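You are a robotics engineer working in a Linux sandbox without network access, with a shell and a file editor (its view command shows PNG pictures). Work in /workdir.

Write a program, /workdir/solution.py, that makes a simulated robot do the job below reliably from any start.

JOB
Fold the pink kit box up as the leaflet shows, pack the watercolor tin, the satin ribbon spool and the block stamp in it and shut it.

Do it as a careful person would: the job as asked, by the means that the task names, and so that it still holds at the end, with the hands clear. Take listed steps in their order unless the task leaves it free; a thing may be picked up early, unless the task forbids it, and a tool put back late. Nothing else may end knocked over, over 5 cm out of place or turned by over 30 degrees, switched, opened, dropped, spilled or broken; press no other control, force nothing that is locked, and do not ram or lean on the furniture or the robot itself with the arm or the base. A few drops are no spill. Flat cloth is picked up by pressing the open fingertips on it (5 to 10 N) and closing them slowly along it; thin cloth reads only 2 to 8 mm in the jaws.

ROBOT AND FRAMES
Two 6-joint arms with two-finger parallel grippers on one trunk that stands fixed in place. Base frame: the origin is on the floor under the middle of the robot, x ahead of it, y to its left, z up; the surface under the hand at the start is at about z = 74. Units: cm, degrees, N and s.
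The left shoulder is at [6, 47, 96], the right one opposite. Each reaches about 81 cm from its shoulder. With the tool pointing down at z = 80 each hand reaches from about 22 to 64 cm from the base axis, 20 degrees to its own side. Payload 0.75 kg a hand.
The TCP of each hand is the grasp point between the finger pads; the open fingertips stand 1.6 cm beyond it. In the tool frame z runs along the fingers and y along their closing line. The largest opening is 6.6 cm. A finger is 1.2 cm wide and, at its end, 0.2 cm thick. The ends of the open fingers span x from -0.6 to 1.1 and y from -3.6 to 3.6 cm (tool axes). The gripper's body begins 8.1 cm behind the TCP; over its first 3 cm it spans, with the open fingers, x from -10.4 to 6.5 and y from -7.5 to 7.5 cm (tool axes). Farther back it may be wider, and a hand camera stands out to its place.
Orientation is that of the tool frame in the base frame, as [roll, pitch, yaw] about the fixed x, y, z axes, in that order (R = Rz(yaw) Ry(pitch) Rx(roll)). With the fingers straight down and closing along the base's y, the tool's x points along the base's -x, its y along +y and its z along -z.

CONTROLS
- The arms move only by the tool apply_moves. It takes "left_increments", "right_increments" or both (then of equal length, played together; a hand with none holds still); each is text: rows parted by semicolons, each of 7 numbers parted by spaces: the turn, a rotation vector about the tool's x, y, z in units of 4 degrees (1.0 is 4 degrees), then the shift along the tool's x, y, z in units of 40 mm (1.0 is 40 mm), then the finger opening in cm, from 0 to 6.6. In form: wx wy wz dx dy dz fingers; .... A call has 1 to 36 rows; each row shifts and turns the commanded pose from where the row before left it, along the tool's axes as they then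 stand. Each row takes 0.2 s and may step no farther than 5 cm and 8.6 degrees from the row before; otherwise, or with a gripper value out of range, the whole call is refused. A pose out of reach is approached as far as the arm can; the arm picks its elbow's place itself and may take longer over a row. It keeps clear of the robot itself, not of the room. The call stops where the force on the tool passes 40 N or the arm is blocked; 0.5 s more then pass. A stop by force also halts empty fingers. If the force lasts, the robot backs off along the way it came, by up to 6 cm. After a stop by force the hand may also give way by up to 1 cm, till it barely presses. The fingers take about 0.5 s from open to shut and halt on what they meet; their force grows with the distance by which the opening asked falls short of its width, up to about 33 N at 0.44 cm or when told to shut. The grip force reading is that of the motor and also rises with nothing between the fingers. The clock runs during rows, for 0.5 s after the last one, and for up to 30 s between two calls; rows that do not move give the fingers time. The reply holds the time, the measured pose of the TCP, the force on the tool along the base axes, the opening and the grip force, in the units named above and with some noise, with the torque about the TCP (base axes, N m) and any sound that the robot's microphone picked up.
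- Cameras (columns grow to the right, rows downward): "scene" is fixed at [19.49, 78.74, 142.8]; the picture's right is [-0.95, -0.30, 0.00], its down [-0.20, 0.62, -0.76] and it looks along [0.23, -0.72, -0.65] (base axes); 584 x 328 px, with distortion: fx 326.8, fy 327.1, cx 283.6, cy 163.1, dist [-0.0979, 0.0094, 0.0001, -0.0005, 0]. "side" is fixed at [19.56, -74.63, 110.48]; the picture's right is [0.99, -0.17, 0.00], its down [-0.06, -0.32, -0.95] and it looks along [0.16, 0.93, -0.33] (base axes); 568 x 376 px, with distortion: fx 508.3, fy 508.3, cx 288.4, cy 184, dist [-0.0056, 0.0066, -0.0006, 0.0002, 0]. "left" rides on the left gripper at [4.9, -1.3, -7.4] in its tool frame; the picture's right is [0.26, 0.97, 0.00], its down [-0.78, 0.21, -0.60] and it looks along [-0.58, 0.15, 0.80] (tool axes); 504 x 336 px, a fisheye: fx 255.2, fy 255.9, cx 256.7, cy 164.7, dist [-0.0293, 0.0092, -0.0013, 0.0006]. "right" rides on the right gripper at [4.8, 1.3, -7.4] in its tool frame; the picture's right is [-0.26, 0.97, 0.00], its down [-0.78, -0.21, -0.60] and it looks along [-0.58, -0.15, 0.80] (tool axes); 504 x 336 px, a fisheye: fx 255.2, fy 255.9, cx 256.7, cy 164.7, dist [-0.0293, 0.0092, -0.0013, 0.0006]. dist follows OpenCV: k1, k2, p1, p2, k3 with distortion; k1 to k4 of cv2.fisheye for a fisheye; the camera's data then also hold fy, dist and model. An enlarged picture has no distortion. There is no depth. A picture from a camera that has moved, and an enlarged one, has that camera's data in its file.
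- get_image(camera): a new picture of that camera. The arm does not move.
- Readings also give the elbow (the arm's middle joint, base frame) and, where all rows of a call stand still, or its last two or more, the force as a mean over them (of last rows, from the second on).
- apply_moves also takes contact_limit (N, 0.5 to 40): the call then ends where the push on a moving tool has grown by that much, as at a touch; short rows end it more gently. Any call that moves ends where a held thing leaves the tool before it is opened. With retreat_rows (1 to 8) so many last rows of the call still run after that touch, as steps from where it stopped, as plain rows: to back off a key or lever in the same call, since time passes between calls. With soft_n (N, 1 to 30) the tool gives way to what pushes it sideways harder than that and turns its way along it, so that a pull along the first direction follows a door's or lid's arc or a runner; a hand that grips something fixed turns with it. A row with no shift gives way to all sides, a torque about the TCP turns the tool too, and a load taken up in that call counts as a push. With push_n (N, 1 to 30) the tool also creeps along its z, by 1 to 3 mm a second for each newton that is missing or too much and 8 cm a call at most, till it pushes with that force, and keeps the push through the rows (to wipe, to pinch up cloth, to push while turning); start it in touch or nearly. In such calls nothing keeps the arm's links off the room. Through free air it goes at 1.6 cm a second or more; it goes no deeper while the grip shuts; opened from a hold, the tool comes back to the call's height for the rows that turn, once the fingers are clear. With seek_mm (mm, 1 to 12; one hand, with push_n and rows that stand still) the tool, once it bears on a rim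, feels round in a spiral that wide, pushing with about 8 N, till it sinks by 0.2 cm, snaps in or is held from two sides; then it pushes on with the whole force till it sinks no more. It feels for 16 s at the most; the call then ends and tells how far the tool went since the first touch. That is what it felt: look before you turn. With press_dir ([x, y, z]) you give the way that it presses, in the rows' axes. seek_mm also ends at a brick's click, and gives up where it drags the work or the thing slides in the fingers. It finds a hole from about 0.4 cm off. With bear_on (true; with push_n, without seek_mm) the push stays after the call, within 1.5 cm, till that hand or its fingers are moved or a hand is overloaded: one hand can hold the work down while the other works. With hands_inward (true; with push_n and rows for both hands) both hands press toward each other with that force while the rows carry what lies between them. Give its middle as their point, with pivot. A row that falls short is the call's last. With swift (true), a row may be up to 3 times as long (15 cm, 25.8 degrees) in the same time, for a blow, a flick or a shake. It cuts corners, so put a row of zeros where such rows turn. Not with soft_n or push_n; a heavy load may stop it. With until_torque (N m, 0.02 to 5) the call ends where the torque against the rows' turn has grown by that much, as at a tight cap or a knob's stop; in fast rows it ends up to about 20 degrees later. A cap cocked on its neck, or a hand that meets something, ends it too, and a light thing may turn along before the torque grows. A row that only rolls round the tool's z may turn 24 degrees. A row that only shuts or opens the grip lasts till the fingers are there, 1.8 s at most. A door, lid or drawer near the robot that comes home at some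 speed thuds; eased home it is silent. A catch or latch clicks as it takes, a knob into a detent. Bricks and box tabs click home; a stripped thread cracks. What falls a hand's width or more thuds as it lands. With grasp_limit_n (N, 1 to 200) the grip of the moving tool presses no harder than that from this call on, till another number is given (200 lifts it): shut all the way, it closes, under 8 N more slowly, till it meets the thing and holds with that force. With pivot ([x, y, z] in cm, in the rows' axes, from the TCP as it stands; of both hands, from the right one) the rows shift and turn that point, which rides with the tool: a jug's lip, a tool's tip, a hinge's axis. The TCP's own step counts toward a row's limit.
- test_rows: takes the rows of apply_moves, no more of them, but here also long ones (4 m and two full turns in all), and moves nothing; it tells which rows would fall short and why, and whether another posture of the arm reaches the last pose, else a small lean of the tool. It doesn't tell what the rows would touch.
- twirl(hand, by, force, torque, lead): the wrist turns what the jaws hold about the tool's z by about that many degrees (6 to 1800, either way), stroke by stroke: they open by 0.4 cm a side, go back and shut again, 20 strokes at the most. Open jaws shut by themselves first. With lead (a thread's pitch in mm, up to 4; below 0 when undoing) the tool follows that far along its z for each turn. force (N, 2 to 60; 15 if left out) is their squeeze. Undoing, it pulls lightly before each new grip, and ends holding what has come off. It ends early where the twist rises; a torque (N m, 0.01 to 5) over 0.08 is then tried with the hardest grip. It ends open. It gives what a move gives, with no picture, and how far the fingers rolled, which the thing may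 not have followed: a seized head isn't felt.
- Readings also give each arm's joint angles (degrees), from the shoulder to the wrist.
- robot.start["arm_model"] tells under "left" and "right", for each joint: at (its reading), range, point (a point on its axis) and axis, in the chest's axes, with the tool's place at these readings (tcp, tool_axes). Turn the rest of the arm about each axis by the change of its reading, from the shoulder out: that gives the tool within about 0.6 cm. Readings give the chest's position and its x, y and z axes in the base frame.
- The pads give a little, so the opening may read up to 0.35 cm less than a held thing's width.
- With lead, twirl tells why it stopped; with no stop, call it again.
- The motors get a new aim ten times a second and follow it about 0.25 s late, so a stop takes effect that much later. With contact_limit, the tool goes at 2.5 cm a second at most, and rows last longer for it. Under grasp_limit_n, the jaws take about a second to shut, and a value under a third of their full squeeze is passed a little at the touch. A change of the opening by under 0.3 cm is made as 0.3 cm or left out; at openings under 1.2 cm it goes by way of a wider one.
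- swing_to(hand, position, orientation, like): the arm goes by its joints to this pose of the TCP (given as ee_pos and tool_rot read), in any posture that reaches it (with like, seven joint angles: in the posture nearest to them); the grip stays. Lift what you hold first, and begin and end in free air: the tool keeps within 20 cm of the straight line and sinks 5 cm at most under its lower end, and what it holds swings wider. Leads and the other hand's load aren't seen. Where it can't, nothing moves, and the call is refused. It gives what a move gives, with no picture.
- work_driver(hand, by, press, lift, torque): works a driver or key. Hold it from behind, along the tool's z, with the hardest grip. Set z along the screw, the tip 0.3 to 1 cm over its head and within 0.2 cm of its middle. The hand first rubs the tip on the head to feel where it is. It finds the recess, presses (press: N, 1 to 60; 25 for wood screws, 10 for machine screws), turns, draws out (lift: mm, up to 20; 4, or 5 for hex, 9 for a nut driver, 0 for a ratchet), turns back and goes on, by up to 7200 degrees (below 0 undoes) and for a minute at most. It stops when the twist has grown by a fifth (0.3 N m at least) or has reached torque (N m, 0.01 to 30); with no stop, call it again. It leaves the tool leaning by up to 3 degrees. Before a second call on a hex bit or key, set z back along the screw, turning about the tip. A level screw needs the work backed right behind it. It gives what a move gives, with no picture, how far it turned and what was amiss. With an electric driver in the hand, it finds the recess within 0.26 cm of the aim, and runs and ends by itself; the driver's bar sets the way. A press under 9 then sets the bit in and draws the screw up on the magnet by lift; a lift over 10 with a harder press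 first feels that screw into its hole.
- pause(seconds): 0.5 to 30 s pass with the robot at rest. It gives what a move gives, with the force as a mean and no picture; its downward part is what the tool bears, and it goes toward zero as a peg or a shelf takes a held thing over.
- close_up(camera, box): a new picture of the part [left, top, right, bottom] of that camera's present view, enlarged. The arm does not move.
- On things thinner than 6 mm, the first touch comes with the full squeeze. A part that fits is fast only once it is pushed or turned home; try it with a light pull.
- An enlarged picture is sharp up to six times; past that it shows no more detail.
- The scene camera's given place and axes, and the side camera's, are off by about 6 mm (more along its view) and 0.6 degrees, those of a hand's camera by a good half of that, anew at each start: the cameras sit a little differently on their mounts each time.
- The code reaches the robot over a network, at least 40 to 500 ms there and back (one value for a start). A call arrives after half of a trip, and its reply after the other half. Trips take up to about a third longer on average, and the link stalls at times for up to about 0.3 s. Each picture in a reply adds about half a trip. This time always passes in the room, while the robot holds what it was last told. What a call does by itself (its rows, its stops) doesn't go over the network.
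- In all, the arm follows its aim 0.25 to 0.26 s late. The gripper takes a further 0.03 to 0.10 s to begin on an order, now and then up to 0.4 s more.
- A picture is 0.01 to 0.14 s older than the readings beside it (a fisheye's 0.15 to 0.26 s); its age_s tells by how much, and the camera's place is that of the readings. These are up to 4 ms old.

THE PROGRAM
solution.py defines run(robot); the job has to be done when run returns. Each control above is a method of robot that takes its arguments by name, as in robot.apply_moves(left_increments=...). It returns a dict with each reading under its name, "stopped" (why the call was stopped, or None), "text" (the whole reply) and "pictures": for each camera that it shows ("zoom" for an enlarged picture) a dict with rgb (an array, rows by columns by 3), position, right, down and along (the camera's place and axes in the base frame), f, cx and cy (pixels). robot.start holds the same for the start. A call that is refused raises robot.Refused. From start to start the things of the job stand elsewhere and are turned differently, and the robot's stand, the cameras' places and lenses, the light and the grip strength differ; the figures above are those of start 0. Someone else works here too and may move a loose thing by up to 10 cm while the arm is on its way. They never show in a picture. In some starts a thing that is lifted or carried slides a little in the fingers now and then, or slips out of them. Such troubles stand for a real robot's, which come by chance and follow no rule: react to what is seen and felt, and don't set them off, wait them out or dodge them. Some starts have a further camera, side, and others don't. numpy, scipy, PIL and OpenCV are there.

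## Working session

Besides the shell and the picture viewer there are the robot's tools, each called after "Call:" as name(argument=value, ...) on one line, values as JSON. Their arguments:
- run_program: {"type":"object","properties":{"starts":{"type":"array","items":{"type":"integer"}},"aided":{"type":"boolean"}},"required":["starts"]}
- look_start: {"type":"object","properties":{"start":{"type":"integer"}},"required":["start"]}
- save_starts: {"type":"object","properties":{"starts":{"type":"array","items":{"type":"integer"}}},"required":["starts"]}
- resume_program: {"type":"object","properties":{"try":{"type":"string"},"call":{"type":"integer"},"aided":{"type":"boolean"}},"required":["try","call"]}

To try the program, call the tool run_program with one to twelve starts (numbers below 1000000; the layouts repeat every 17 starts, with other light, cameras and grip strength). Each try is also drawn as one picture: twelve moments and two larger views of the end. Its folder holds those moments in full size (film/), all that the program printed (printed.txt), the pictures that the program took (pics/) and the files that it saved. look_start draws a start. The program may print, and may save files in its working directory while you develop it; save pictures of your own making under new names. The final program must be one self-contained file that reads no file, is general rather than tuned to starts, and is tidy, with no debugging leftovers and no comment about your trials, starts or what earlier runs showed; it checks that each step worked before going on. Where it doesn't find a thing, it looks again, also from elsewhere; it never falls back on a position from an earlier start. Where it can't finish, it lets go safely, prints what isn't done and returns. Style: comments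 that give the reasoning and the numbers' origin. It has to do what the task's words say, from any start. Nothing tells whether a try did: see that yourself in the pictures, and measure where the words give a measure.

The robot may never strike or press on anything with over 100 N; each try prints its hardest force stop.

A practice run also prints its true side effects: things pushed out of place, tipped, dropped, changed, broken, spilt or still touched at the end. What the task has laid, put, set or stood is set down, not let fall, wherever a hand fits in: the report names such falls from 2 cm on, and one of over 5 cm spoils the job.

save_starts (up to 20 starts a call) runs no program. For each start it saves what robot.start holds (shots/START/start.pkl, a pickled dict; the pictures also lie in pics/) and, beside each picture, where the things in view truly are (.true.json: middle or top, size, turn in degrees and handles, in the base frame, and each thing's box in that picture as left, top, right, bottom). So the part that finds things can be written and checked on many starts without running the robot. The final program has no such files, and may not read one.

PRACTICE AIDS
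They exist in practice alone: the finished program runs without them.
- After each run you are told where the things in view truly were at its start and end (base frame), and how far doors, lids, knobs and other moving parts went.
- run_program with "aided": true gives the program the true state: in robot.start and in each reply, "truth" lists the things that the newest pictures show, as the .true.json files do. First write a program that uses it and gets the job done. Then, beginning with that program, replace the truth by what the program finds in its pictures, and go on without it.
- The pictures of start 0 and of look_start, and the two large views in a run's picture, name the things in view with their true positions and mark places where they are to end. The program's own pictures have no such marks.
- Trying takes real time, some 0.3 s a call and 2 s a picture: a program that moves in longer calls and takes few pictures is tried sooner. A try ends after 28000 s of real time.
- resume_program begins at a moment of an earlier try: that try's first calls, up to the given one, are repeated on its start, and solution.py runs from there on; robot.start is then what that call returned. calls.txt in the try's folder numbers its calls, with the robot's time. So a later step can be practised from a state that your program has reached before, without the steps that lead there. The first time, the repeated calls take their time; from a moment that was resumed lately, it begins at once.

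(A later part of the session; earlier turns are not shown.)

```bash
cd /workdir && cat src/a_base.py src/b_model.py
```

```text
import copy
import re

import numpy as np
import cv2
from scipy.spatial.transform import Rotation
from scipy.optimize import least_squares
from scipy.ndimage import map_coordinates


# ---------------------------------------------------------------- geometry (cm, degrees)

def vec(*x):
    return np.array(x, float)


def unit(v):
    v = np.asarray(v, float)
    return v / max(np.linalg.norm(v), 1e-12)


def rot(axis, deg):
    return cv2.Rodrigues(unit(axis) * np.radians(deg))[0]


def rotvec(R):
    return np.degrees(Rotation.from_matrix(R).as_rotvec())


def from_rotvec(w):
    return cv2.Rodrigues(np.radians(np.asarray(w, float)))[0]


def frame(R=None, p=(0, 0, 0)):
    T = np.eye(4)
    if R is not None:
        T[:3, :3] = R
    T[:3, 3] = p
    return T


def inv(T):
    return frame(T[:3, :3].T, -T[:3, :3].T @ T[:3, 3])


def apply(T, pts):
    return np.asarray(pts, float) @ T[:3, :3].T + T[:3, 3]


def turn_about(point, axis, deg):
    R = rot(axis, deg)
    return frame(R, np.asarray(point, float) - R @ point)


def twist(x):
    """Frame from a shift (x[:3]) and a rotation vector (x[3:6])."""
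    return frame(from_rotvec(x[3:6]), x[:3])


def untwist(T):
    return np.r_[T[:3, 3], rotvec(T[:3, :3])]


def blend(A, B, s):
    w = rotvec(A[:3, :3].T @ B[:3, :3])
    return frame(A[:3, :3] @ from_rotvec(w * s), A[:3, 3] + s * (B[:3, 3] - A[:3, 3]))


def gap_between(A, B):
    """Distance and angle between two poses."""
    return np.linalg.norm(A[:3, 3] - B[:3, 3]), np.linalg.norm(rotvec(A[:3, :3].T @ B[:3, :3]))


def shifted(T, d):
    return frame(T[:3, :3], T[:3, 3] + d)


def flat_pose(x, y, z, yaw):
    return frame(rot(Z, yaw), (x, y, z))


def yaw_of(T):
    return np.degrees(np.arctan2(T[1, 0], T[0, 0]))


def wrap(deg, period=360.0):
    return (deg + period / 2) % period - period / 2


X, Y, Z = np.eye(3)


# ---------------------------------------------------------------- cameras

class Picture:
    """A picture with its lens; pose takes camera axes (right, down, along) to the base frame."""

    def __init__(self, data):
        self.rgb = np.asarray(data["rgb"])
        self.h, self.w = self.rgb.shape[:2]
        u, _, vt = np.linalg.svd(np.array([data["right"], data["down"], data["along"]], float).T)
        self.pose = frame(u @ vt, data["position"])
        self.f = vec(data["f"], data.get("fy", data["f"]))
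        self.c = vec(data["cx"], data["cy"])
        self.fisheye = data.get("model") == "fisheye"
        self.dist = np.array(data["dist"], float) if data.get("dist") is not None else None

    def project(self, pts, pose=None):
        """Pixels of points; those behind the lens or past its valid field land far outside."""
        P = apply(inv(self.pose if pose is None else pose), pts)
        rho = np.maximum(np.hypot(P[..., 0], P[..., 1]), 1e-9)
        theta = np.arctan2(rho, P[..., 2])
        if self.fisheye:
            k, t2 = self.dist, theta ** 2
            xy = P[..., :2] * (theta * (1 + t2 * (k[0] + t2 * (k[1] + t2 * (k[2] + t2 * k[3])))) / rho)[..., None]
        else:
            xy = P[..., :2] / np.maximum(P[..., 2:], 1e-3)
            if self.dist is not None:
                xy = self._distort(np.clip(xy, -1.6, 1.6))
        return np.where((theta < 1.4)[..., None], xy * self.f + self.c, -1e4)

    def _distort(self, xy):
        k1, k2, p1, p2, k3 = self.dist
        x, y = xy[..., 0], xy[..., 1]
        r2 = x * x + y * y
        g = 1 + r2 * (k1 + r2 * (k2 + r2 * k3))
        return np.stack([x * g + 2 * p1 * x * y + p2 * (r2 + 2 * x * x),
                         y * g + p1 * (r2 + 2 * y * y) + 2 * p2 * x * y], -1)

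    def rays(self, px, pose=None):
        xy = (np.asarray(px, float) - self.c) / self.f
        if self.fisheye:
            rho = np.maximum(np.hypot(xy[..., 0], xy[..., 1]), 1e-9)
            k, theta = self.dist, rho.copy()
            for _ in range(8):
                t2 = theta ** 2
                theta = rho / (1 + t2 * (k[0] + t2 * (k[1] + t2 * (k[2] + t2 * k[3]))))
            d = np.concatenate([xy * (np.sin(theta) / rho)[..., None], np.cos(theta)[..., None]], -1)
        else:
            und = xy.copy()
            if self.dist is not None:
                for _ in range(12):
                    und += xy - self._distort(und)
            d = np.concatenate([und, np.ones_like(und[..., :1])], -1)
            d /= np.linalg.norm(d, axis=-1, keepdims=True)
        return d @ (self.pose if pose is None else pose)[:3, :3].T

    def inside(self, px, margin=2):
        return ((px[..., 0] >= margin) & (px[..., 0] <= self.w - 1 - margin) &
                (px[..., 1] >= margin) & (px[..., 1] <= self.h - 1 - margin))


# ---------------------------------------------------------------- arm kinematics

class Chain:
    """The six working joints of an arm (the model's third joint is fixed), in the base frame."""
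    USED = [0, 1, 3, 4, 5, 6]

    def __init__(self, start, side):
        m = start["arm_model"][side]
        chest = frame(np.array(start["chest axes"], float).T, start["chest position"])
        self.q0 = np.array(m["at"], float)[self.USED]
        self.lo, self.hi = np.array(m["range"], float)[self.USED].T
        self.points = apply(chest, np.array(m["point"], float)[self.USED])
        self.axes = np.array([unit(chest[:3, :3] @ m["axis"][i]) for i in self.USED])
        u, _, vt = np.linalg.svd(np.array(m["tool_axes"], float).T)
        self.tool0 = chest @ frame(u @ vt, m["tcp"])

    def links(self, q):
        """Tool pose, and each joint's point and axis."""
        T, points, axes = np.eye(4), [], []
        for p, a, d in zip(self.points, self.axes, np.asarray(q) - self.q0):
            points.append(apply(T, p))
            axes.append(T[:3, :3] @ a)
            T = T @ turn_about(p, a, d)
        return T @ self.tool0, np.array(points), np.array(axes)

    def fk(self, q):
        return self.links(q)[0]

    def jacobian(self, q):
        """Tool pose and its change (cm, degrees; base axes) for a degree of each joint."""
        T, points, axes = self.links(q)
        return T, np.vstack([np.radians(np.cross(axes, T[:3, 3] - points)).T, axes.T])

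    def ik(self, goal, q, steps=30):
        """Joints nearest to q that reach goal, and the remaining miss (cm; a degree counts 0.2)."""
        q = np.array(q, float)
        weight = vec(1, 1, 1, 0.2, 0.2, 0.2)
        for _ in range(steps):
            T, J = self.jacobian(q)
            e = weight * np.r_[goal[:3, 3] - T[:3, 3], rotvec(goal[:3, :3] @ T[:3, :3].T)]
            if np.linalg.norm(e) < 2e-3:
                break
            J = J * weight[:, None]
            dq = np.linalg.solve(J.T @ J + 1e-5 * np.eye(6), J.T @ e)
            q = np.clip(q + dq / max(1.0, np.abs(dq).max() / 20), self.lo, self.hi)
        return q, np.linalg.norm(e)


# ---------------------------------------------------------------- the kit box
# Box frame: origin in the middle of the floor panel, in the board's middle plane; x (u) across
# the blank, y (v) toward the lid, z up. Sizes are those of the die-cut, measured on the flat blank.

HALF = 0.14                    # half the board's thickness
SIDE_U, WALL_V, EAR_V, HEIGHT = 8.65, 7.65, 7.33, 6.3
LID_U, LID_LEN, ROLL = 8.22, 14.3, 0.67


class Panel:
    """Outline in the flat blank, starting with the two ends of the hinge; cut lists the free edges."""

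    def __init__(self, parent, hinge, axis, outline, creases=()):
        self.parent, self.hinge, self.axis = parent, vec(*hinge, 0), np.asarray(axis, float)
        self.outline = np.array(outline, float)
        self.cut = [i for i in range(1, len(outline)) if i not in creases]


def make_panels():
    def mirrored(half):
        return [(-half[0][0], half[0][1])] + half + [(-u, v) for u, v in half[:0:-1]]

    top = WALL_V + HEIGHT
    p = {"floor": Panel(None, (0, 0), Z, mirrored([(SIDE_U, -WALL_V), (SIDE_U, WALL_V)]), (1, 2, 3))}
    for s, n in ((-1, "L"), (1, "R")):
        p["side" + n] = Panel("floor", (s * SIDE_U, 0), -s * Y, [
            (s * SIDE_U, -EAR_V), (s * SIDE_U, EAR_V), (s * 14.88, EAR_V), (s * 14.88, -EAR_V)], (1, 3))
        for e, m in ((-1, "front"), (1, "back")):
            p[m + "ear" + n] = Panel("side" + n, (s * 11.8, e * EAR_V), e * X, [(s * u, e * v) for u, v in [
                (8.92, EAR_V), (14.72, EAR_V), (14.72, 11.3), (13.72, 13.22), (8.92, 13.22)]])
    p["front"] = Panel("floor", (0, -WALL_V), -X, mirrored([(8.72, -WALL_V), (8.72, -top)]), (2,))
    p["rim"] = Panel("front", (0, -top), -X, mirrored([(8.35, -top), (8.35, -top - ROLL)]), (2,))
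    p["inner"] = Panel("rim", (0, -top - ROLL), -X, mirrored([
        (8.35, -top - ROLL), (8.1, -20.6), (6.5, -20.6), (6.3, -20.87), (3.2, -20.87), (3.0, -20.6)]))
    p["back"] = Panel("floor", (0, WALL_V), X, mirrored([(8.62, WALL_V), (8.62, top)]), (2,))
    p["lid"] = Panel("back", (0, top), X, mirrored([(LID_U, top), (LID_U, top + LID_LEN)]), (1, 2, 3))
    for s, n in ((-1, "L"), (1, "R")):
        p["wing" + n] = Panel("lid", (s * LID_U, 21), -s * Y, [(s * u, v) for u, v in [
            (LID_U, 14.63), (LID_U, 27.55), (13.65, 25.5), (13.65, 20.7), (12.6, 18.8), (11.4, 17.0),
            (10.25, 15.6), (9.1, 14.8)]])
    p["flap"] = Panel("lid", (0, top + LID_LEN), X, mirrored([(7.7, top + LID_LEN), (6.57, 33.7)]))
    return p


PANELS = make_panels()
HINGES = [n for n in PANELS if n != "floor"]


def panel_frames(angles):
    """For each panel the frame that takes flat-blank points to the box frame."""
    frames = {"floor": np.eye(4)}
    for n in HINGES:
        p = PANELS[n]
        frames[n] = frames[p.parent] @ turn_about(p.hinge, p.axis, angles[n])
    return frames


def in_polygon(poly, pts):
    x, y = pts[:, 0, None], pts[:, 1, None]
    a, b = poly, np.roll(poly, -1, 0)
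    crossing = (a[:, 1] > y) != (b[:, 1] > y)
    at = a[:, 0] + (y - a[:, 1]) * (b[:, 0] - a[:, 0]) / np.where(b[:, 1] == a[:, 1], 1e-9, b[:, 1] - a[:, 1])
    return (crossing & (x < at)).sum(1) % 2 == 1


def first_panel(frames, origin, dirs):
    """Distance along each ray (box frame) to the first panel; infinite where it meets none."""
    best = np.full(len(dirs), np.inf)
    for n, p in PANELS.items():
        back = inv(frames[n])
        o, d = apply(back, origin), dirs @ back[:3, :3].T
        t = (np.sign(o[2]) * HALF - o[2]) / np.where(np.abs(d[:, 2]) < 1e-6, 1e-6, d[:, 2])
        hit = (t > 0) & (t < best) & in_polygon(p.outline, o[:2] + d[:, :2] * t[:, None])
        best[hit] = t[hit]
    return best


def edge_samples(spacing=0.5):
    """Points along all edges: panel index, flat position, outward normal, and face (a cut edge
    has an entry for each of its two faces, -1 and 1; a crease has one, 0)."""
    out = []
    for i, p in enumerate(PANELS.values()):
        poly = p.outline
        turn = np.sign(np.sum(poly[:, 0] * np.roll(poly[:, 1], -1) - poly[:, 1] * np.roll(poly[:, 0], -1)))
        for k in range(len(poly)):
            a, b = poly[k], poly[(k + 1) % len(poly)]
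            count = int(np.linalg.norm(b - a) / spacing)
            t = unit(b - a)
            out += [(i, *(a + (b - a) * (j + 0.5) / count), 0, turn * t[1], -turn * t[0], 0, face)
                    for j in range(count) for face in ((-1, 1) if k in p.cut else (0,))]
    a = np.array(out, float)
    return a[:, 0].astype(int), a[:, 1:4], a[:, 4:7], a[:, 7]


EDGE_PANEL, EDGE_POINT, EDGE_NORMAL, EDGE_FACE = edge_samples()


def place(frames, panel, pts):
    """Flat-blank points of the given panels in the box frame."""
    T = np.array([frames[n] for n in PANELS])[panel]
    return np.einsum("nij,nj->ni", T[:, :3, :3], pts) + T[:, :3, 3]
```

```bash
cd /workdir && cat src/c_arm.py src/e_bot.py
```

```text
# ---------------------------------------------------------------- one arm: where it is, how to aim it

DOWN = np.diag([-1.0, 1.0, -1.0])      # fingers down, closing along the base's y
TIP = vec(0.33, 0, 1.6)                # middle of the fingers' end edge, in the tool frame
OPEN = 6.6
STIFFNESS = vec(0.85, 4.0, 4.0, 1.3, 0.7, 0.18)      # N m for a degree that a joint trails its command


class Trouble(Exception):
    """The job cannot go on."""


class Slipped(Trouble):
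    """A carried thing has left the fingers."""


def gravity_torque(tool, points, axes):
    """N m on each joint, from rough link masses (kg); the filters scale it to the real arm."""
    masses = [(1, 0.8, 0.3 * points[1] + 0.7 * points[2]), (2, 0.32, (points[2] + points[3]) / 2),
              (3, 0.41, (points[3] + points[4]) / 2), (4, 0.12, (points[4] + points[5]) / 2),
              (5, 0.6, apply(tool, (-1.5, 0, -11)))]
    lever = np.zeros((6, 3))
    for link, m, p in masses:
        lever[:link + 1] += m * (p - points[:link + 1])
    return -0.0981 * (axes[:, 0] * lever[:, 1] - axes[:, 1] * lever[:, 0])


def lean_and_twist(R):
    """An orientation as a lean of the fingers from straight down (rotation vector) after a twist."""
    axis = np.cross(-Z, R[:, 2])
    lean = unit(axis) * np.degrees(np.arctan2(np.linalg.norm(axis), -R[2, 2]))
    return np.r_[lean, yaw_of(from_rotvec(-lean) @ R @ DOWN.T)]


def carried(r):
    """Takes a shift and turn about a point to the shift and turn of the point r away from it."""
    K = np.eye(6)
    K[:3, 3:] = np.radians(np.cross(np.eye(3), r)).T
    return K


def nudged(T, e):
    """T shifted by e[:3] and turned by e[3:] about its own origin, in base axes."""
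    return frame(from_rotvec(e[3:6]) @ T[:3, :3], T[:3, 3] + e[:3])


class Arm:
    """Two linear models stand between a wish and a command, both learnt while working.

    The true hand differs from its reading by offsets of the tool, the foot and the joints and by
    flex under weight (`offsets`, kept by the Tracker). The reading trails the command by each
    joint's friction, by sag and by what is unknown of the first command (`lag`, kept here).
    """
    OFFSET_SD = np.r_[0.4, 0.4, 0.4, 0.7, 0.7, 3.0, 0.4, 0.4, 0.4, 0.4, 0.4, 0.4,
                      0.8, 0.8, 0.8, 2.0, 2.0, 0.1, 0.2, 0.8, 0.8, 0.5]

    def __init__(self, start, side):
        self.side, self.chain = side, Chain(start, side)
        self.offsets = np.zeros(len(self.OFFSET_SD))
        self.mount = np.eye(4)          # error of the camera's seat, in the tool frame
        self.q = self.chain.q0
        self.update(start)
        self.gap = OPEN
        self.friction = np.zeros(6)     # the side of its dead band that each joint is on, -1 to 1
        # Dead bands (degrees), first command's error, sag (degrees per N m), local bias.
        self.lag = np.r_[0.07, 0.9, 0.5, 0.28, 0.27, 0.24, 0, 0, 0.8, 0, 0, 0, 0.16, 0.08, 0.8, 0.8, 0, np.zeros(6)]
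        self.lag_cov = np.diag(np.r_[0.04, 0.15, 0.15, 0.08, 0.08, 0.06, 0.2, 0.2, 0.4, 0.8, 0.8, 0.3,
                                     0.05, 0.1, 0.6, 0.6, 1.0, [0.1] * 6] ** 2)
        self.cmd, self.q_cmd, self.q_wish = self.read.copy(), self.q.copy(), self.q.copy()
        self.anchor = self.read[:3, 3].copy()
        self.wish = self.true()
        self.touching = False
        self.load = np.zeros(6)         # what the tool is asked to exert: N and N cm about the TCP
        self.lead = np.zeros(6)         # the joints' lead that exerts it

    def update(self, reply):
        s = self.side
        self.read = frame(Rotation.from_euler("xyz", reply[s + "_tool_rot"], degrees=True).as_matrix(),
                          reply[s + "_ee_pos"])
        self.q = self.chain.ik(self.read, np.array(reply[s + "_joint angles"])[Chain.USED], 3)[0]
        self.opening = reply[s + "_finger_gap"]
        self.force = np.array(reply[s + "_force"], float)

    def offset_basis(self, q):
        T, J = self.chain.jacobian(q)
        g = gravity_torque(*self.chain.links(q))
        return np.hstack([np.kron(np.eye(2), T[:3, :3]), carried(T[:3, 3] - self.chain.points[1]),
                          J[:, :5], (J * g)[:, 1:]])

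    def true(self):
        """Where the tool truly is."""
        return nudged(self.read, self.offset_basis(self.q) @ self.offsets)

    def solve(self, pose, q):
        """Joint readings at which the tool truly has this pose, and the miss."""
        for _ in range(2):
            e = self.offset_basis(q) @ self.offsets
            q, miss = self.chain.ik(frame(from_rotvec(-e[3:]) @ pose[:3, :3], pose[:3, 3] - e[:3]), q)
        return q, miss

    def way_to(self, point):
        """The level direction from the shoulder to a point, and how far that is."""
        away = (point - self.chain.points[1]) * (1, 1, 0)
        return unit(away), np.linalg.norm(away)

    def strain(self, pose):
        """A cost for the posture at this pose: stretched, near a joint's end, or with the wrist
        straight, where it would spin. Infinite where the pose is out of easy reach."""
        away = apply(pose, (0, 0, -20)) - self.chain.points[1]       # the wrist is 20 cm behind the TCP
        spin, azimuth = lean_and_twist(pose[:3, :3])[3], np.degrees(np.arctan2(away[1], away[0]))
        if np.linalg.norm(away) > 58 or abs(spin) > 140:
            return np.inf
        s = self.chain.axes[0, 2]
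        q, miss = self.chain.ik(pose, (s * azimuth, 30, 80, 0, 60, np.clip(s * (azimuth - spin), -170, 170)), 12)
        if miss > 0.1 or not (q[1] < 68 and 12 < q[4] < 115 and abs(q[3]) < 85 and abs(q[5]) < 160):
            return np.inf
        return max(45 - q[2], 0) / 10 + max(35 - q[4], 0) / 10 + abs(q[5]) / 90

    def lag_basis(self, q, friction):
        T, J = self.chain.jacobian(q)
        g = gravity_torque(*self.chain.links(q))
        soft_inverse = np.linalg.solve(J.T @ J + 2e-3 * np.eye(6), J.T)
        return np.hstack([-np.diag(friction), soft_inverse @ carried(T[:3, 3] - self.anchor),
                          np.diag(g)[:, 1:], np.eye(6)])

    def row(self, pose, gap, load):
        """The row that brings the tool truly to pose; commands lead by the lag and by the load."""
        q, miss = self.solve(pose, self.q_wish)
        if miss > 0.3:
            raise Trouble("the %s hand cannot reach %s" % (self.side, np.round(pose[:3, 3], 1)))
        step = q - self.q_wish
        lead = self.chain.jacobian(q)[1].T @ (load * vec(1, 1, 1, *[np.pi / 180] * 3)) * 0.573 / STIFFNESS
        self.friction = np.clip(self.friction + (step + 0.2 * (lead - self.lead)) / 0.12, -1, 1)
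        self.load, self.lead = load, lead
        self.lag_cov[17:, 17:] += np.eye(6) * 0.0012 * np.abs(step).max()
        self.q_cmd = q + lead - self.lag_basis(q, self.friction) @ self.lag
        new = self.chain.fk(self.q_cmd)
        x = untwist(inv(self.cmd) @ new)
        x /= max(1.0, np.linalg.norm(x[:3]) / 4.9, np.linalg.norm(x[3:]) / 8.5)
        self.cmd, self.q_wish, self.wish, self.gap = self.cmd @ twist(x), q, pose, gap
        return " ".join("%.5f" % v for v in (*x[3:] / 4, *x[:3] / 4, gap))

    def learn_lag(self):
        """After a move through free air, the lag that was left tells the model's terms."""
        H = self.lag_basis(self.q, self.friction)
        noise = np.diag(0.07 ** 2 + ((1 - np.abs(self.friction)) * self.lag[:6]) ** 2)
        K = self.lag_cov @ H.T @ np.linalg.inv(H @ self.lag_cov @ H.T + noise)
        self.lag = self.lag + K @ (self.q - self.q_cmd - H @ self.lag)
        self.lag_cov = self.lag_cov - K @ H @ self.lag_cov

    def restart(self, at):
        """A stop makes the pose that was measured then the new command."""
        self.cmd, self.anchor = at.copy(), at[:3, 3].copy()
        self.lag[6:12] = self.lag_cov[6:12, :] = self.lag_cov[:, 6:12] = 0
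        self.lag_cov[6:12, 6:12] = np.diag([0.3, 0.3, 0.5, 1, 1, 1])

    def give_up(self):
        """The wish becomes the pose where the tool is, with no load."""
        self.q_cmd, self.q_wish, self.wish = self.q.copy(), self.q.copy(), self.true()
        self.load, self.lead = np.zeros(6), np.zeros(6)


# ---------------------------------------------------------------- moving

class Path:
    """Rows for one hand, 0.2 s apart: true poses, openings, and the load that the tool exerts."""

    def __init__(self, arm):
        self.arm, self.rows = arm, []
        self.pose, self.gap, self.load = arm.wish, arm.gap, arm.load

    def to(self, pose, speed=14.0, spin=35.0, push=None, at=TIP, gap=None, rows=1):
        """The tool's point `at` goes straight (cm/s, degrees/s), and ends pushing with `push` (N)."""
        a, b = (np.r_[apply(T, at), lean_and_twist(T[:3, :3])] for T in (self.pose, pose))
        n = max(int(max(np.linalg.norm((b - a)[:3]) / speed, np.linalg.norm((b - a)[3:]) / spin) / 0.2) + 1, rows)
        load = np.zeros(6) if push is None else np.r_[push, np.cross(pose[:3, :3] @ at, push)]
        gap = self.gap if gap is None else gap
        for s in np.arange(1, n + 1) / n:
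            x = a + s * (b - a)         # never through a twist of 180 degrees, where the wrist ends
            T = frame(from_rotvec(x[3:6]) @ rot(Z, x[6]) @ DOWN, x[:3]) @ frame(p=-at)
            self.rows.append((T, self.gap + s * (gap - self.gap), self.load + s * (load - self.load)))
        self.pose, self.gap, self.load = pose, gap, load
        return self

    def through(self, poses, speed=4.0, spin=30.0):
        for pose in poses:
            self.to(pose, speed, spin)
        return self

    def over(self, pose, height, gap=None):
        """Up to that height of the fingertips, across, and down to pose."""
        def raised(T):
            return shifted(T, max(TABLE_Z + height - apply(T, TIP)[2], 0) * Z)
        return self.to(raised(self.pose)).to(raised(pose), gap=gap).to(pose, 10)

    def by(self, shift, speed=10.0):
        return self.to(shifted(self.pose, shift), speed)

    def grip(self, gap, rows=0):
        self.gap = gap
        return self.wait(rows)

    def wait(self, rows):
        self.rows += [(self.pose, self.gap, self.load)] * rows
        return self


def tool(point, z, y, finger=0.0):
    """Tool pose with the fingers along z, closing as nearly along y as can be, and their end at point.
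    finger is the place along the closing line of the fingertip that is meant (0: their middle)."""
    z = unit(z)
    y = unit(y - z * np.dot(y, z))
    R = np.column_stack([np.cross(y, z), y, z])
    return frame(R, point - R @ (TIP + finger * Y))


def hand(point, z, y, finger=0.0):
    """As tool(), but where the 0.96 cm long end edge slants, its lower corner has the point's height."""
    T = tool(point, z, y, finger)
    return shifted(T, 0.48 * abs(T[2, 0]) * Z)


def leaning(deg, toward):
    """The fingers' direction when the hand leans from the upright toward that level direction."""
    return -np.cos(np.radians(deg)) * Z - np.sin(np.radians(deg)) * unit(toward)


def cis(deg):
    return np.cos(np.radians(deg)), np.sin(np.radians(deg))


class Bot:
    def __init__(self, robot):
        self.robot = robot
        self.arms = {side: Arm(robot.start, side) for side in ("left", "right")}
        self.left, self.right = self.arms["left"], self.arms["right"]
        self.track = Tracker(self.arms)
        self.heard = ""
        self.first = {name: View(data, name, self.arms.get(name)) for name, data in robot.start["pictures"].items()}

    def call(self, name, **arguments):
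        reply = getattr(self.robot, name)(**arguments)
        self.heard += "".join(re.findall("heard:.*", reply["text"]))
        if "left_ee_pos" in reply:
            for arm in self.arms.values():
                arm.update(reply)
        return reply

    def play(self, *paths, free=True, carrying=False, **options):
        """Runs the paths together. free: the hands end in free air, so that their lag can be learnt."""
        count = max(len(p.rows) for p in paths)
        for p in paths:
            p.wait(count - len(p.rows))
            if not p.arm.touching:
                p.arm.q_wish = p.arm.q
        done, playing = 0, list(paths)
        while done < count:
            part = range(done, done + -(-(count - done) // -(-(count - done) // 36)))
            before = {arm: arm.read for arm in self.arms.values()}
            plans = [copy.copy(p.arm) for p in playing]     # a row out of reach must leave the arms as they are
            rows = {a.side + "_increments": ";".join(a.row(*p.rows[i]) for i in part) for a, p in zip(plans, playing)}
            for a, p in zip(plans, playing):
                vars(p.arm).update(vars(a))
            reply = self.call("apply_moves", **rows, **options)
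            short = re.search(".*out of reach.*", reply["text"])
            done, why = part.stop, short.group() if short else reply["stopped"]
            if not why:
                continue
            idle = [arm for arm in before if all(p.arm is not arm for p in paths)]
            for arm in before:
                arm.restart(before[arm] if arm in idle else arm.read)
            row = re.search(r"row (\d+)", why)
            lost = row and "left the tool" in why
            if carrying or not lost:        # card that gives way in the fingers ends a call too
                for p in paths:
                    p.arm.give_up()
                raise (Slipped if lost else Trouble)("a move was stopped: " + why)
            done = min(part.start + int(row.group(1)), count - 2)
            playing = list(paths) + [Path(arm).wait(count) for arm in idle]
        for p in paths:
            p.arm.touching = not free
            if free:
                p.arm.learn_lag()
        return reply

    def settle(self, arm, pose=None, within=0.08, tries=4):
        """Small moves through free air until the fingertips are where they are wished."""
        pose = arm.wish if pose is None else pose
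        for _ in range(tries):
            if np.linalg.norm(apply(arm.true(), TIP) - apply(pose, TIP)) < within:
                break
            self.play(Path(arm).to(pose).wait(1))

    def picture(self, name):
        return View(self.call("get_image", camera=name)["pictures"][name], name, self.arms.get(name))

    def zoom(self, name, points):
        """An enlarged picture of a fixed camera that holds these points."""
        full = self.first[name]
        px = full.project(points)
        lo = np.clip(px.min(0) - 4, 0, (full.w - 20, full.h - 20))
        box = [float(v) for v in (*lo, *np.clip(px.max(0) + 4, lo + 19, (full.w, full.h)))]
        return View(self.call("close_up", camera=name, box=box)["pictures"]["zoom"], name)
```

```bash
cd /workdir && cat src/d_track.py src/d_x_things.py
```

```text
# ---------------------------------------------------------------- finding the box in pictures

TABLE_Z = 74.0
PINK = 0.085        # a tint halfway between the table's and the box's


def sample(image, px):
    return map_coordinates(image, [px[..., 1], px[..., 0]], order=int(image.dtype != bool), mode="nearest")


def peak(values, offsets):
    """For each row the offset and height of its highest inner value, refined by a parabola."""
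    k, i = values[:, 1:-1].argmax(1) + 1, np.arange(len(values))
    a, b, c = values[i, k - 1], values[i, k], values[i, k + 1]
    fine = np.clip(0.5 * (a - c) / np.minimum(a - 2 * b + c, -1e-6), -1, 1)
    return offsets[k] + fine * (offsets[1] - offsets[0]), b


def image_normals(project, pts, along, outward):
    px = project(pts)
    t, o = project(pts + 0.03 * along) - px, project(pts + 0.03 * outward) - px
    n = np.stack([t[:, 1], -t[:, 0]], 1)
    n /= np.maximum(np.linalg.norm(n, axis=1, keepdims=True), 1e-9)
    return px, n * np.where((n * o).sum(1) < 0, -1, 1)[:, None]


def seat_camera(arm, pic):
    """The camera's error on its mount, from the outline of the open fingers; None if unclear."""
    pts, along, out = [], [], []
    for s in (-1, 1):
        # The fingers' outline as this camera sees it: outer edge, end edge, inner edge (tool frame).
        for a, b, o, n in (((0.87, 3.71, 1.3), (1.33, 4.62, -0.9), Z, 10), ((0.62, 3.307, 1.6), (0.04, 3.307, 1.6), Z, 6),
                           ((-0.29, 3.35, 1.2), (-1.58, 3.7, -2.4), -Y, 12)):
            a, b = vec(*a) * (1, s, 1), vec(*b) * (1, s, 1)
            pts += list(np.linspace(a, b, n))
            along += [unit(b - a)] * n
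            out += [o * (1, s, 1)] * n
    pts, along, out = map(np.array, (pts, along, out))
    grey = cv2.GaussianBlur(pic.rgb.astype(np.float32).mean(2), (0, 0), 0.7)
    seat = inv(arm.read) @ pic.pose
    x = np.zeros(6)
    for reach in (30, 25, 15, 8, 4, 3):
        px, n = image_normals(lambda p: pic.project(p, nudged(seat, x)), pts, along, out)
        s = np.arange(-reach - 1, reach + 1.01, 0.5)
        prof = sample(grey, px[:, None] + n[:, None] * s[:, None])
        d, step = peak(prof[:, 4:] - prof[:, :-4], s[2:-2])
        ok, c = step > 15, max(reach / 2, 1.5)

        def residuals(x):
            e = (((pic.project(pts, nudged(seat, x)) - px) * n).sum(1) - d)[ok] / 0.5
            return np.r_[np.sign(e) * c * np.sqrt(np.log1p((e / c) ** 2)), x / vec(.35, .35, .35, .3, .3, .3)]
        x = least_squares(residuals, x).x
    good = np.sum(np.abs(residuals(x)[:-6]) < 1)
    return nudged(seat, x) @ inv(seat) if good > 0.75 * len(pts) else None


def ancestors(name):
    return [] if name == "floor" else ancestors(PANELS[name].parent) + [name]


MOVED_BY = np.array([[h in ancestors(n) for h in HINGES] for n in PANELS], float)


class View(Picture):
    """A picture with its camera's name, the arm's posture, and what is pink or robot in it."""

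    def __init__(self, data, name, arm=None):
        super().__init__(data)
        self.name = name
        if arm:
            self.read, self.basis = arm.read, arm.offset_basis(arm.q)
        self.classify()

    def classify(self):
        rgb = cv2.GaussianBlur(self.rgb.astype(np.float32), (0, 0), 0.7)
        bright = rgb.max(2)
        level = np.percentile(bright, 85)
        # Magenta against green: near 0 for wood, grey and black, and linear in a blur's mix.
        self.pink = (rgb[..., 0] + rgb[..., 2]) / 2 - rgb[..., 1]
        smooth = cv2.GaussianBlur(rgb, (0, 0), 1.5)
        dark = (bright < 0.3 * level) | ((bright < 0.6 * level) & (np.ptp(smooth, axis=2) < 0.25 * bright))
        self.robot = cv2.dilate(cv2.morphologyEx(dark.astype(np.uint8), cv2.MORPH_OPEN, np.ones((7, 7))), np.ones((5, 5))) > 0
        self.wood = (smooth[..., 1] - smooth[..., 2] > 0.13 * bright) & ~self.robot
        tint = self.pink / (bright + 20)
        self.tint = tint - (np.median(tint[self.wood]) if self.wood.mean() > 0.02 else -0.03)     # the table's is 0

    def plan(self, image, pose, T, lo, hi, step):
        """An image of this view laid on the xy plane of frame T (rows: y), and where that is in sight."""
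        gx, gy = np.meshgrid(np.arange(lo[0], hi[0], step), np.arange(lo[1], hi[1], step))
        px = self.project(apply(T, np.stack([gx, gy, 0 * gx], -1)), pose).astype(np.float32)
        return cv2.remap(image, px[..., 0], px[..., 1], cv2.INTER_LINEAR), self.inside(px, 1)


class Edges:
    """The places in a view where, by the model, pink ends: at a cut edge or at a fold's skyline."""

    def __init__(self, view, pose, box, angles):
        self.view, self.pose, self.box, self.frames = view, pose, box, panel_frames(angles)
        panel, face = EDGE_PANEL, EDGE_FACE
        R = np.array([(box @ self.frames[n])[:3, :3] for n in PANELS])[panel]
        out, normal = np.einsum("nij,nj->ni", R, EDGE_NORMAL), R[:, :, 2]
        W = apply(box, place(self.frames, panel, EDGE_POINT))
        sight = W - pose[:3, 3]
        distance = np.linalg.norm(sight, axis=1)
        sight /= distance[:, None]
        across = np.cross(np.cross(out, normal), sight)
        across /= np.maximum(np.linalg.norm(across, axis=1, keepdims=True), 1e-6)
        # The bare edge of the board isn't pink: where it shows, both its sides are ends of pink.
        bare = (face != 0) & ((out * sight).sum(1) < 0)
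        way = np.where(bare[:, None], -face[:, None] * normal, out)
        across *= np.sign((across * way).sum(1))[:, None]
        W += HALF * np.where((face == 0)[:, None], across, face[:, None] * normal)
        px = view.project(W, pose)
        moves = np.stack([view.project(W + 0.02 * a, pose) - px for a in np.eye(3)], 1) / 0.02
        t = np.einsum("nij,ni->nj", moves, np.cross(out, normal))
        n = np.c_[t[:, 1], -t[:, 0]] / np.maximum(np.linalg.norm(t, axis=1, keepdims=True), 1e-9)
        n *= np.sign(np.einsum("nij,ni,nj->n", moves, across, n))[:, None]
        g = np.einsum("nij,nj->ni", moves, n)       # pixels across the edge for a cm
        width = 2 * HALF * np.abs((g * normal).sum(1)) * bare
        ok = view.inside(px, 4) & ((face * (normal * sight).sum(1) <= 0) | (width > 2))
        i = np.flatnonzero(ok)
        scale = np.linalg.norm(g[i], axis=1)

        def depth(d):
            rays = view.rays(px[i] + n[i] * d[:, None], inv(box) @ pose)
            return first_panel(self.frames, apply(inv(box), pose[:3, 3]), rays)
        inner = depth(-np.maximum(2.5, np.where(face[i] == 0, 0.3, 0.08) * scale))
        outer = depth(np.maximum(2.5, 0.1 * scale))
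        ok[i] = np.isfinite(inner) & (inner > distance[i] - 1) & (
            np.isinf(outer) | ((width[i] > 2.5) & (outer > distance[i] - 1)))
        ok &= ~view.robot[tuple(np.clip(px[:, ::-1], 0, (view.h - 1, view.w - 1)).astype(int).T)]
        self.panel, self.W, self.px, self.n, self.g = panel[ok], W[ok], px[ok], n[ok], g[ok]
        self.sd = np.hypot(0.4, 0.03 * np.linalg.norm(self.g, axis=1))

    def find(self, reach):
        """For each place the offset (pixels) of the best end of pink within reach, and if there is one."""
        most = np.ceil(reach.max(initial=3)) + 3
        s = np.arange(-most, most + 0.01, 0.5)
        q = self.px[:, None] + self.n[:, None] * s[:, None]
        pink, tint, free = (sample(im, q) for im in (self.view.pink, self.view.tint, ~self.view.robot))
        end = (tint[:, :-8] > PINK) & (tint[:, 8:] < 0.7 * tint[:, :-8]) & free[:, 4:-4]
        off = s[4:-4] / reach[:, None]
        drop = pink[:, 2:-6] - pink[:, 6:-2]
        i = np.arange(len(drop))
        k = (drop * end * (np.abs(off) <= 1) * (1 - 0.6 * off ** 2))[:, 1:-1].argmax(1) + 1
        near = np.clip(k[:, None] + np.arange(-2, 3), 0, drop.shape[1] - 1)
        d, height = peak(drop[i[:, None], near], np.arange(-1, 1.1, 0.5))
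        return s[4:-4][k] + d, end[i, k] & (np.abs(off[i, k]) <= 1) & (height > 4)

    def match(self, cov):
        """Offsets of the edges found, with their weights and their change with camera, box and folds."""
        def turned(point):
            return np.radians(np.cross(self.W - point, self.g))
        hinges = [(self.box @ self.frames[h], PANELS[h]) for h in HINGES]
        folds = np.array([turned(apply(T, p.hinge)) @ (T[:3, :3] @ p.axis) for T, p in hinges]).T
        J = np.hstack([-self.g, -turned(self.pose[:3, 3]), self.g, turned(self.box[:3, 3]), folds * MOVED_BY[self.panel]])
        d, found = self.find(np.clip(2.5 * np.sqrt(np.einsum("ij,jk,ik->i", J, cov, J)) + 3 * self.sd + 1, 0, 45))
        self.met = found & (np.abs(d) < 3 * self.sd)
        return J[found], d[found], self.sd[found] ** -2


def box_frame(b):
    return frame(from_rotvec((b[3], b[4], 0)) @ rot(Z, b[5]), b[:3])


class Tracker:
    """One Kalman filter over the arms' offsets, the fixed cameras' errors, the box and its folds."""

    def __init__(self, arms):
        self.arms = arms
        parts = [("left", Arm.OFFSET_SD), ("right", Arm.OFFSET_SD), ("scene", [0.7] * 3 + [0.5] * 3),
                 ("side", [0.7] * 3 + [0.5] * 3), ("box", [2, 2, 0.03, 0.02, 0.02, 4]), ("folds", [0.1] * len(HINGES))]
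        self.at, n = {}, 0
        for name, sd in parts:
            self.at[name] = slice(n, n + len(sd))
            n += len(sd)
        self.x = np.zeros(n)
        self.x[self.at["box"].start + 2] = TABLE_Z + HALF
        self.cov = np.diag(np.concatenate([sd for _, sd in parts]) ** 2)
        self.panel, self.met = np.zeros(0, int), np.zeros(0, bool)      # the last fit's edge places

    def copy(self):
        other = copy.copy(self)
        other.x, other.cov = self.x.copy(), self.cov.copy()
        return other

    @property
    def box(self):
        return box_frame(self.x[self.at["box"]])

    @property
    def angles(self):
        return dict(zip(HINGES, self.x[self.at["folds"]]))

    def reset(self, i, value, sd):
        self.cov[i, :] = self.cov[:, i] = 0
        self.x[i], self.cov[i, i] = value, sd ** 2

    def expect_fold(self, name, angle, sd):
        self.reset(self.at["folds"].start + HINGES.index(name), angle, sd)

    def loosen(self, cm=0.8, deg=2.5):
        """Between two looks the box may have slid, and its bent creases may have crept."""
        i = np.r_[self.at["box"].start + np.array([0, 1, 5]), self.at["folds"]]
        self.cov[i, i] += np.r_[cm, cm, deg, 1.0 * (np.abs(self.x[self.at["folds"]]) > 3)] ** 2

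    def corners(self):
        frames = panel_frames(self.angles)
        return np.vstack([apply(self.box @ frames[n], np.c_[p.outline, 0 * p.outline[:, 0]]) for n, p in PANELS.items()])

    def camera(self, view):
        """A view's true pose, how it changes with the state, and what no model explains (sd)."""
        H, at = np.zeros((6, len(self.x))), self.at[view.name]
        if view.name in self.arms:
            tool = nudged(view.read, view.basis @ self.x[at])
            pose = tool @ self.arms[view.name].mount @ inv(view.read) @ view.pose
            H[:, at] = carried(pose[:3, 3] - tool[:3, 3]) @ view.basis
            return pose, H, [0.05] * 3 + [0.12] * 3
        H[:, at] = np.eye(6)
        return nudged(view.pose, self.x[at]), H, [0.01] * 6

    def place_box(self, pose, cm, deg):
        i = self.at["box"].start
        for k, value, sd in ((0, pose[0, 3], cm), (1, pose[1, 3], cm), (5, yaw_of(pose), deg)):
            self.reset(i + k, value, sd)

    def fitted(self, views, rounds=6):
        """A copy whose model edges are fitted to these views."""
        poses, H, sd = zip(*[self.camera(view) for view in views])
        rest, n = np.eye(len(self.x))[self.at["box"].start:], 6 * len(views)
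        H = np.vstack([*H, rest])
        S = H @ self.cov @ H.T + np.diag(np.concatenate([*sd, np.zeros(len(rest))]) ** 2)
        z0 = np.r_[np.zeros(n), rest @ self.x]
        z, Si, C = z0.copy(), np.linalg.inv(S), S
        picks = [np.eye(len(z))[np.r_[i:i + 6, n:len(z)]] for i in range(0, n, 6)]      # each view's unknowns
        for k in range(rounds):
            wide = S * 0.25 ** k        # the search narrows as the fit settles
            box, angles = box_frame(z[n:n + 6]), dict(zip(HINGES, z[n + 6:]))
            edges = [Edges(view, nudged(pose, P[:6] @ z), box, angles) for view, pose, P in zip(views, poses, picks)]
            J, d, w = zip(*[e.match(P @ (wide + 0.1 * C) @ P.T) for e, P in zip(edges, picks)])
            J, d, w = np.vstack([j @ P for j, P in zip(J, picks)]), np.concatenate(d), np.concatenate(w)
            scale, step = 1 + 0.15 * ((J @ wide) * J).sum(1) * w, np.zeros(len(z))
            for _ in range(4):
                # Cauchy weights; neighbours share their errors, so each counts as a quarter.
                rw = w / (1 + (d - J @ step) ** 2 * w / (2 * scale)) * 0.25
                C = np.linalg.inv(Si + (J.T * rw) @ J)
                step = C @ ((J.T * rw) @ d - Si @ (z - z0))
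            z += step
        new, K = self.copy(), self.cov @ H.T @ Si
        new.x += K @ (z - z0)
        new.cov -= K @ (S - C) @ K.T
        new.panel, new.met = np.concatenate([e.panel for e in edges]), np.concatenate([e.met for e in edges])
        return new

    def share(self, fold=None):
        """How many of the edge places in sight the fit has met: of all, or of those that a fold moves."""
        met = self.met if fold is None else self.met[MOVED_BY[self.panel, HINGES.index(fold)] > 0]
        return met.sum() / max(len(met), 40 if fold is None else 8)

    def score(self):
        return self.met.sum() - 0.7 * (~self.met).sum()

    def search(self, view, near=None):
        """Where on the table the box's outline covers most pink and has least around it: pose, score."""
        pose, step, lo = self.camera(view)[0], 0.5, vec(-15, -55)
        plane = frame(p=(0, 0, TABLE_Z + 2 * HALF))
        tint = np.clip(view.tint / PINK - 1, -1, 1) * ~view.robot
        tint, seen = view.plan(tint.astype(np.float32), pose, plane, lo, (105, 95), step)
        tint, best = tint * seen, (None, 0)
        frames = panel_frames(self.angles)
        at = self.box[:3, 3] if near else vec(42, 15, TABLE_Z)
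        for yaw in yaw_of(self.box) + np.arange(-near, near + 1, 2) if near else np.arange(-180, 180, 4):
            shape = np.zeros((160, 160), np.uint8)
            for n, p in PANELS.items():
                rays = apply(flat_pose(*at, yaw) @ frames[n], np.c_[p.outline, 0 * p.outline[:, 0]]) - pose[:3, 3]
                cast = pose[:3, 3] + rays * (plane[2, 3] - pose[2, 3]) / np.minimum(rays[:, 2:], -1)
                cv2.fillPoly(shape, [np.round(((cast - at)[:, :2] / step + 80) * 8).astype(np.int32)], 1, shift=3)
            template = 2.0 * shape - cv2.dilate(shape, np.ones((13, 13)))
            fit = cv2.matchTemplate(tint, template.astype(np.float32), cv2.TM_CCORR) / np.abs(template).sum()
            _, score, _, corner = cv2.minMaxLoc(fit)
            if score > best[1]:
                best = flat_pose(*lo + (vec(*corner) + 80) * step, TABLE_Z + HALF, yaw), score
        return best


# ---------------------------------------------------------------- finding the things to pack

TIN, SPOOL, STAMP = "watercolor tin", "satin ribbon spool", "block stamp"
SIZE = {TIN: (10.0, 4.5, 1.6), SPOOL: (5.2, 5.2, 1.6), STAMP: (5.5, 3.6, 1.7)}
# The stamp has the table's colour, so it is known by its lettering: ink from 0 to 9, in cells of 1.5 mm.
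LETTERING = (" 22 43 211 25     12            ",
             " 44 2612362351    35   2 1 1 1  ",
             " 442 5355945784   53  564525564 ",
             " 578263635 6754   61 3545655854 ",
             " 77565344628351  173346626735311",
             " 21 31112423 2    442142 22 3311")


def top_print(name, step):
    """The print on a thing's top, less a rim of 2 mm, with step cm to a pixel (rows: its y)."""
    w, h = (2 * int((size / 2 - 0.2) / step) + 1 for size in SIZE[name][:2])
    x, y = np.meshgrid((np.arange(3 * w) - 1.5 * w + 0.5) * step / 3, (np.arange(3 * h) - 1.5 * h + 0.5) * step / 3)
    im = np.empty((*x.shape, 3), np.float32)
    if name == TIN:
        im[:] = 220, 205, 180
        im[(np.abs(x) < 4.05) & (np.abs(y - 1.07) < 0.38)] = 135, 125, 105
        paints = (170, 32, 25), (215, 105, 30), (222, 185, 40), (55, 130, 55), (35, 130, 130), (55, 80, 165)
        for i, paint in enumerate(paints):
            im[np.hypot(x - 1.45 * (i - 2.5), y + 0.9) < 0.6] = paint
    elif name == SPOOL:
        im[:] = 150, 120, 140
        for radius, colour in ((2.6, (115, 65, 145)), (1.72, (225, 215, 200)), (0.9, (180, 170, 160))):
            im[np.hypot(x, y) < radius] = colour
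    else:
        ink = np.array([[float(c) for c in row.replace(" ", "0")] for row in LETTERING])
        im[:] = 200 - 10 * map_coordinates(ink, [2.5 - y / 0.15, 15.5 + x / 0.15], order=1)[..., None]
    return cv2.resize(im, (w, h), interpolation=cv2.INTER_AREA)


def match_print(name, view, pose, centre, radius, yaws, step):
    """The best matches of a thing's print within radius of centre, a point on its top: (score, pose)."""
    template = cv2.GaussianBlur(top_print(name, step), (0, 0), 0.8)
    h, w = template.shape[:2]
    half = (int((radius + SIZE[name][0] / 2) / step) + 0.5) * step
    px_size = np.linalg.norm(centre - pose[:3, 3]) / view.f[0]
    layers = np.dstack([cv2.GaussianBlur(view.rgb.astype(np.float32), (0, 0), max(0.5 * step / px_size, 0.3)),
                        np.where(view.robot, np.nan, view.tint)]).astype(np.float32)
    plan, seen = view.plan(layers, pose, frame(p=centre), (step / 2 - half,) * 2, (half, half), step)
    plan = np.dstack([plan[..., :3], np.nan_to_num(plan[..., 3]), seen & np.isfinite(plan[..., 3])]).astype(np.float32)
    mid, matches = (len(plan) - 1) / 2, []
    for yaw in yaws:
        turn = cv2.getRotationMatrix2D((mid, mid), float(yaw), 1)
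        rgb, rest = (cv2.warpAffine(np.ascontiguousarray(part), turn, plan.shape[:2]) for part in np.split(plan, [3], 2))
        fit = cv2.matchTemplate(rgb, template, cv2.TM_CCOEFF_NORMED)
        inner = np.s_[h // 2:-(h // 2), w // 2:-(w // 2)]
        mean, (tint, seen) = cv2.blur(rgb, (w, h))[inner], np.moveaxis(cv2.blur(rest, (w, h))[inner], 2, 0)
        contrast = np.sqrt(np.maximum(cv2.blur(rgb[..., 1] ** 2, (w, h))[inner] - mean[..., 1] ** 2, 0)) / (mean[..., 1] + 1)
        # A match takes no heed of contrast or mean colour, so wood grain and slots are ruled out by these.
        fit *= (seen > 0.9) & (contrast > 0.015)
        if name == STAMP:
            fit *= (contrast < 0.14) & (tint < 0.07) & (mean[..., 1] - mean[..., 2] > 0.08 * mean[..., 0])
        elif name == SPOOL:
            fit *= (contrast > 0.12) & (tint > 0.04)
        for row, column in np.argwhere((fit > 0.4) & (fit == cv2.dilate(fit, np.ones((h, h))))):
            shift = rot(Z, yaw) @ vec(column + w // 2 - mid, row + h // 2 - mid, 0) * step
            matches.append((fit[row, column], flat_pose(*centre + shift - SIZE[name][2] * Z, yaw)))
    return sorted(matches, key=lambda m: -m[0])


def find_thing(name, view, pose, foot, radius):
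    """The places within radius of foot where a view may show a thing, best first: (score, pose)."""
    up, tried, found = SIZE[name][2] * Z, [], []
    for _, rough in match_print(name, view, pose, foot + up, radius, [0] if name == SPOOL else range(0, 360, 10), 0.22):
        if len(tried) < 12 and all(cm > 1.5 or deg > 25 for cm, deg in (gap_between(rough, T) for T in tried)):
            tried.append(rough)
            yaws = [0] if name == SPOOL else yaw_of(rough) + np.arange(-9, 9.1, 1.5)
            found += match_print(name, view, pose, rough[:3, 3] + up, 0.6, yaws, 0.07)[:1]
    return sorted(found, key=lambda m: -m[0])
```

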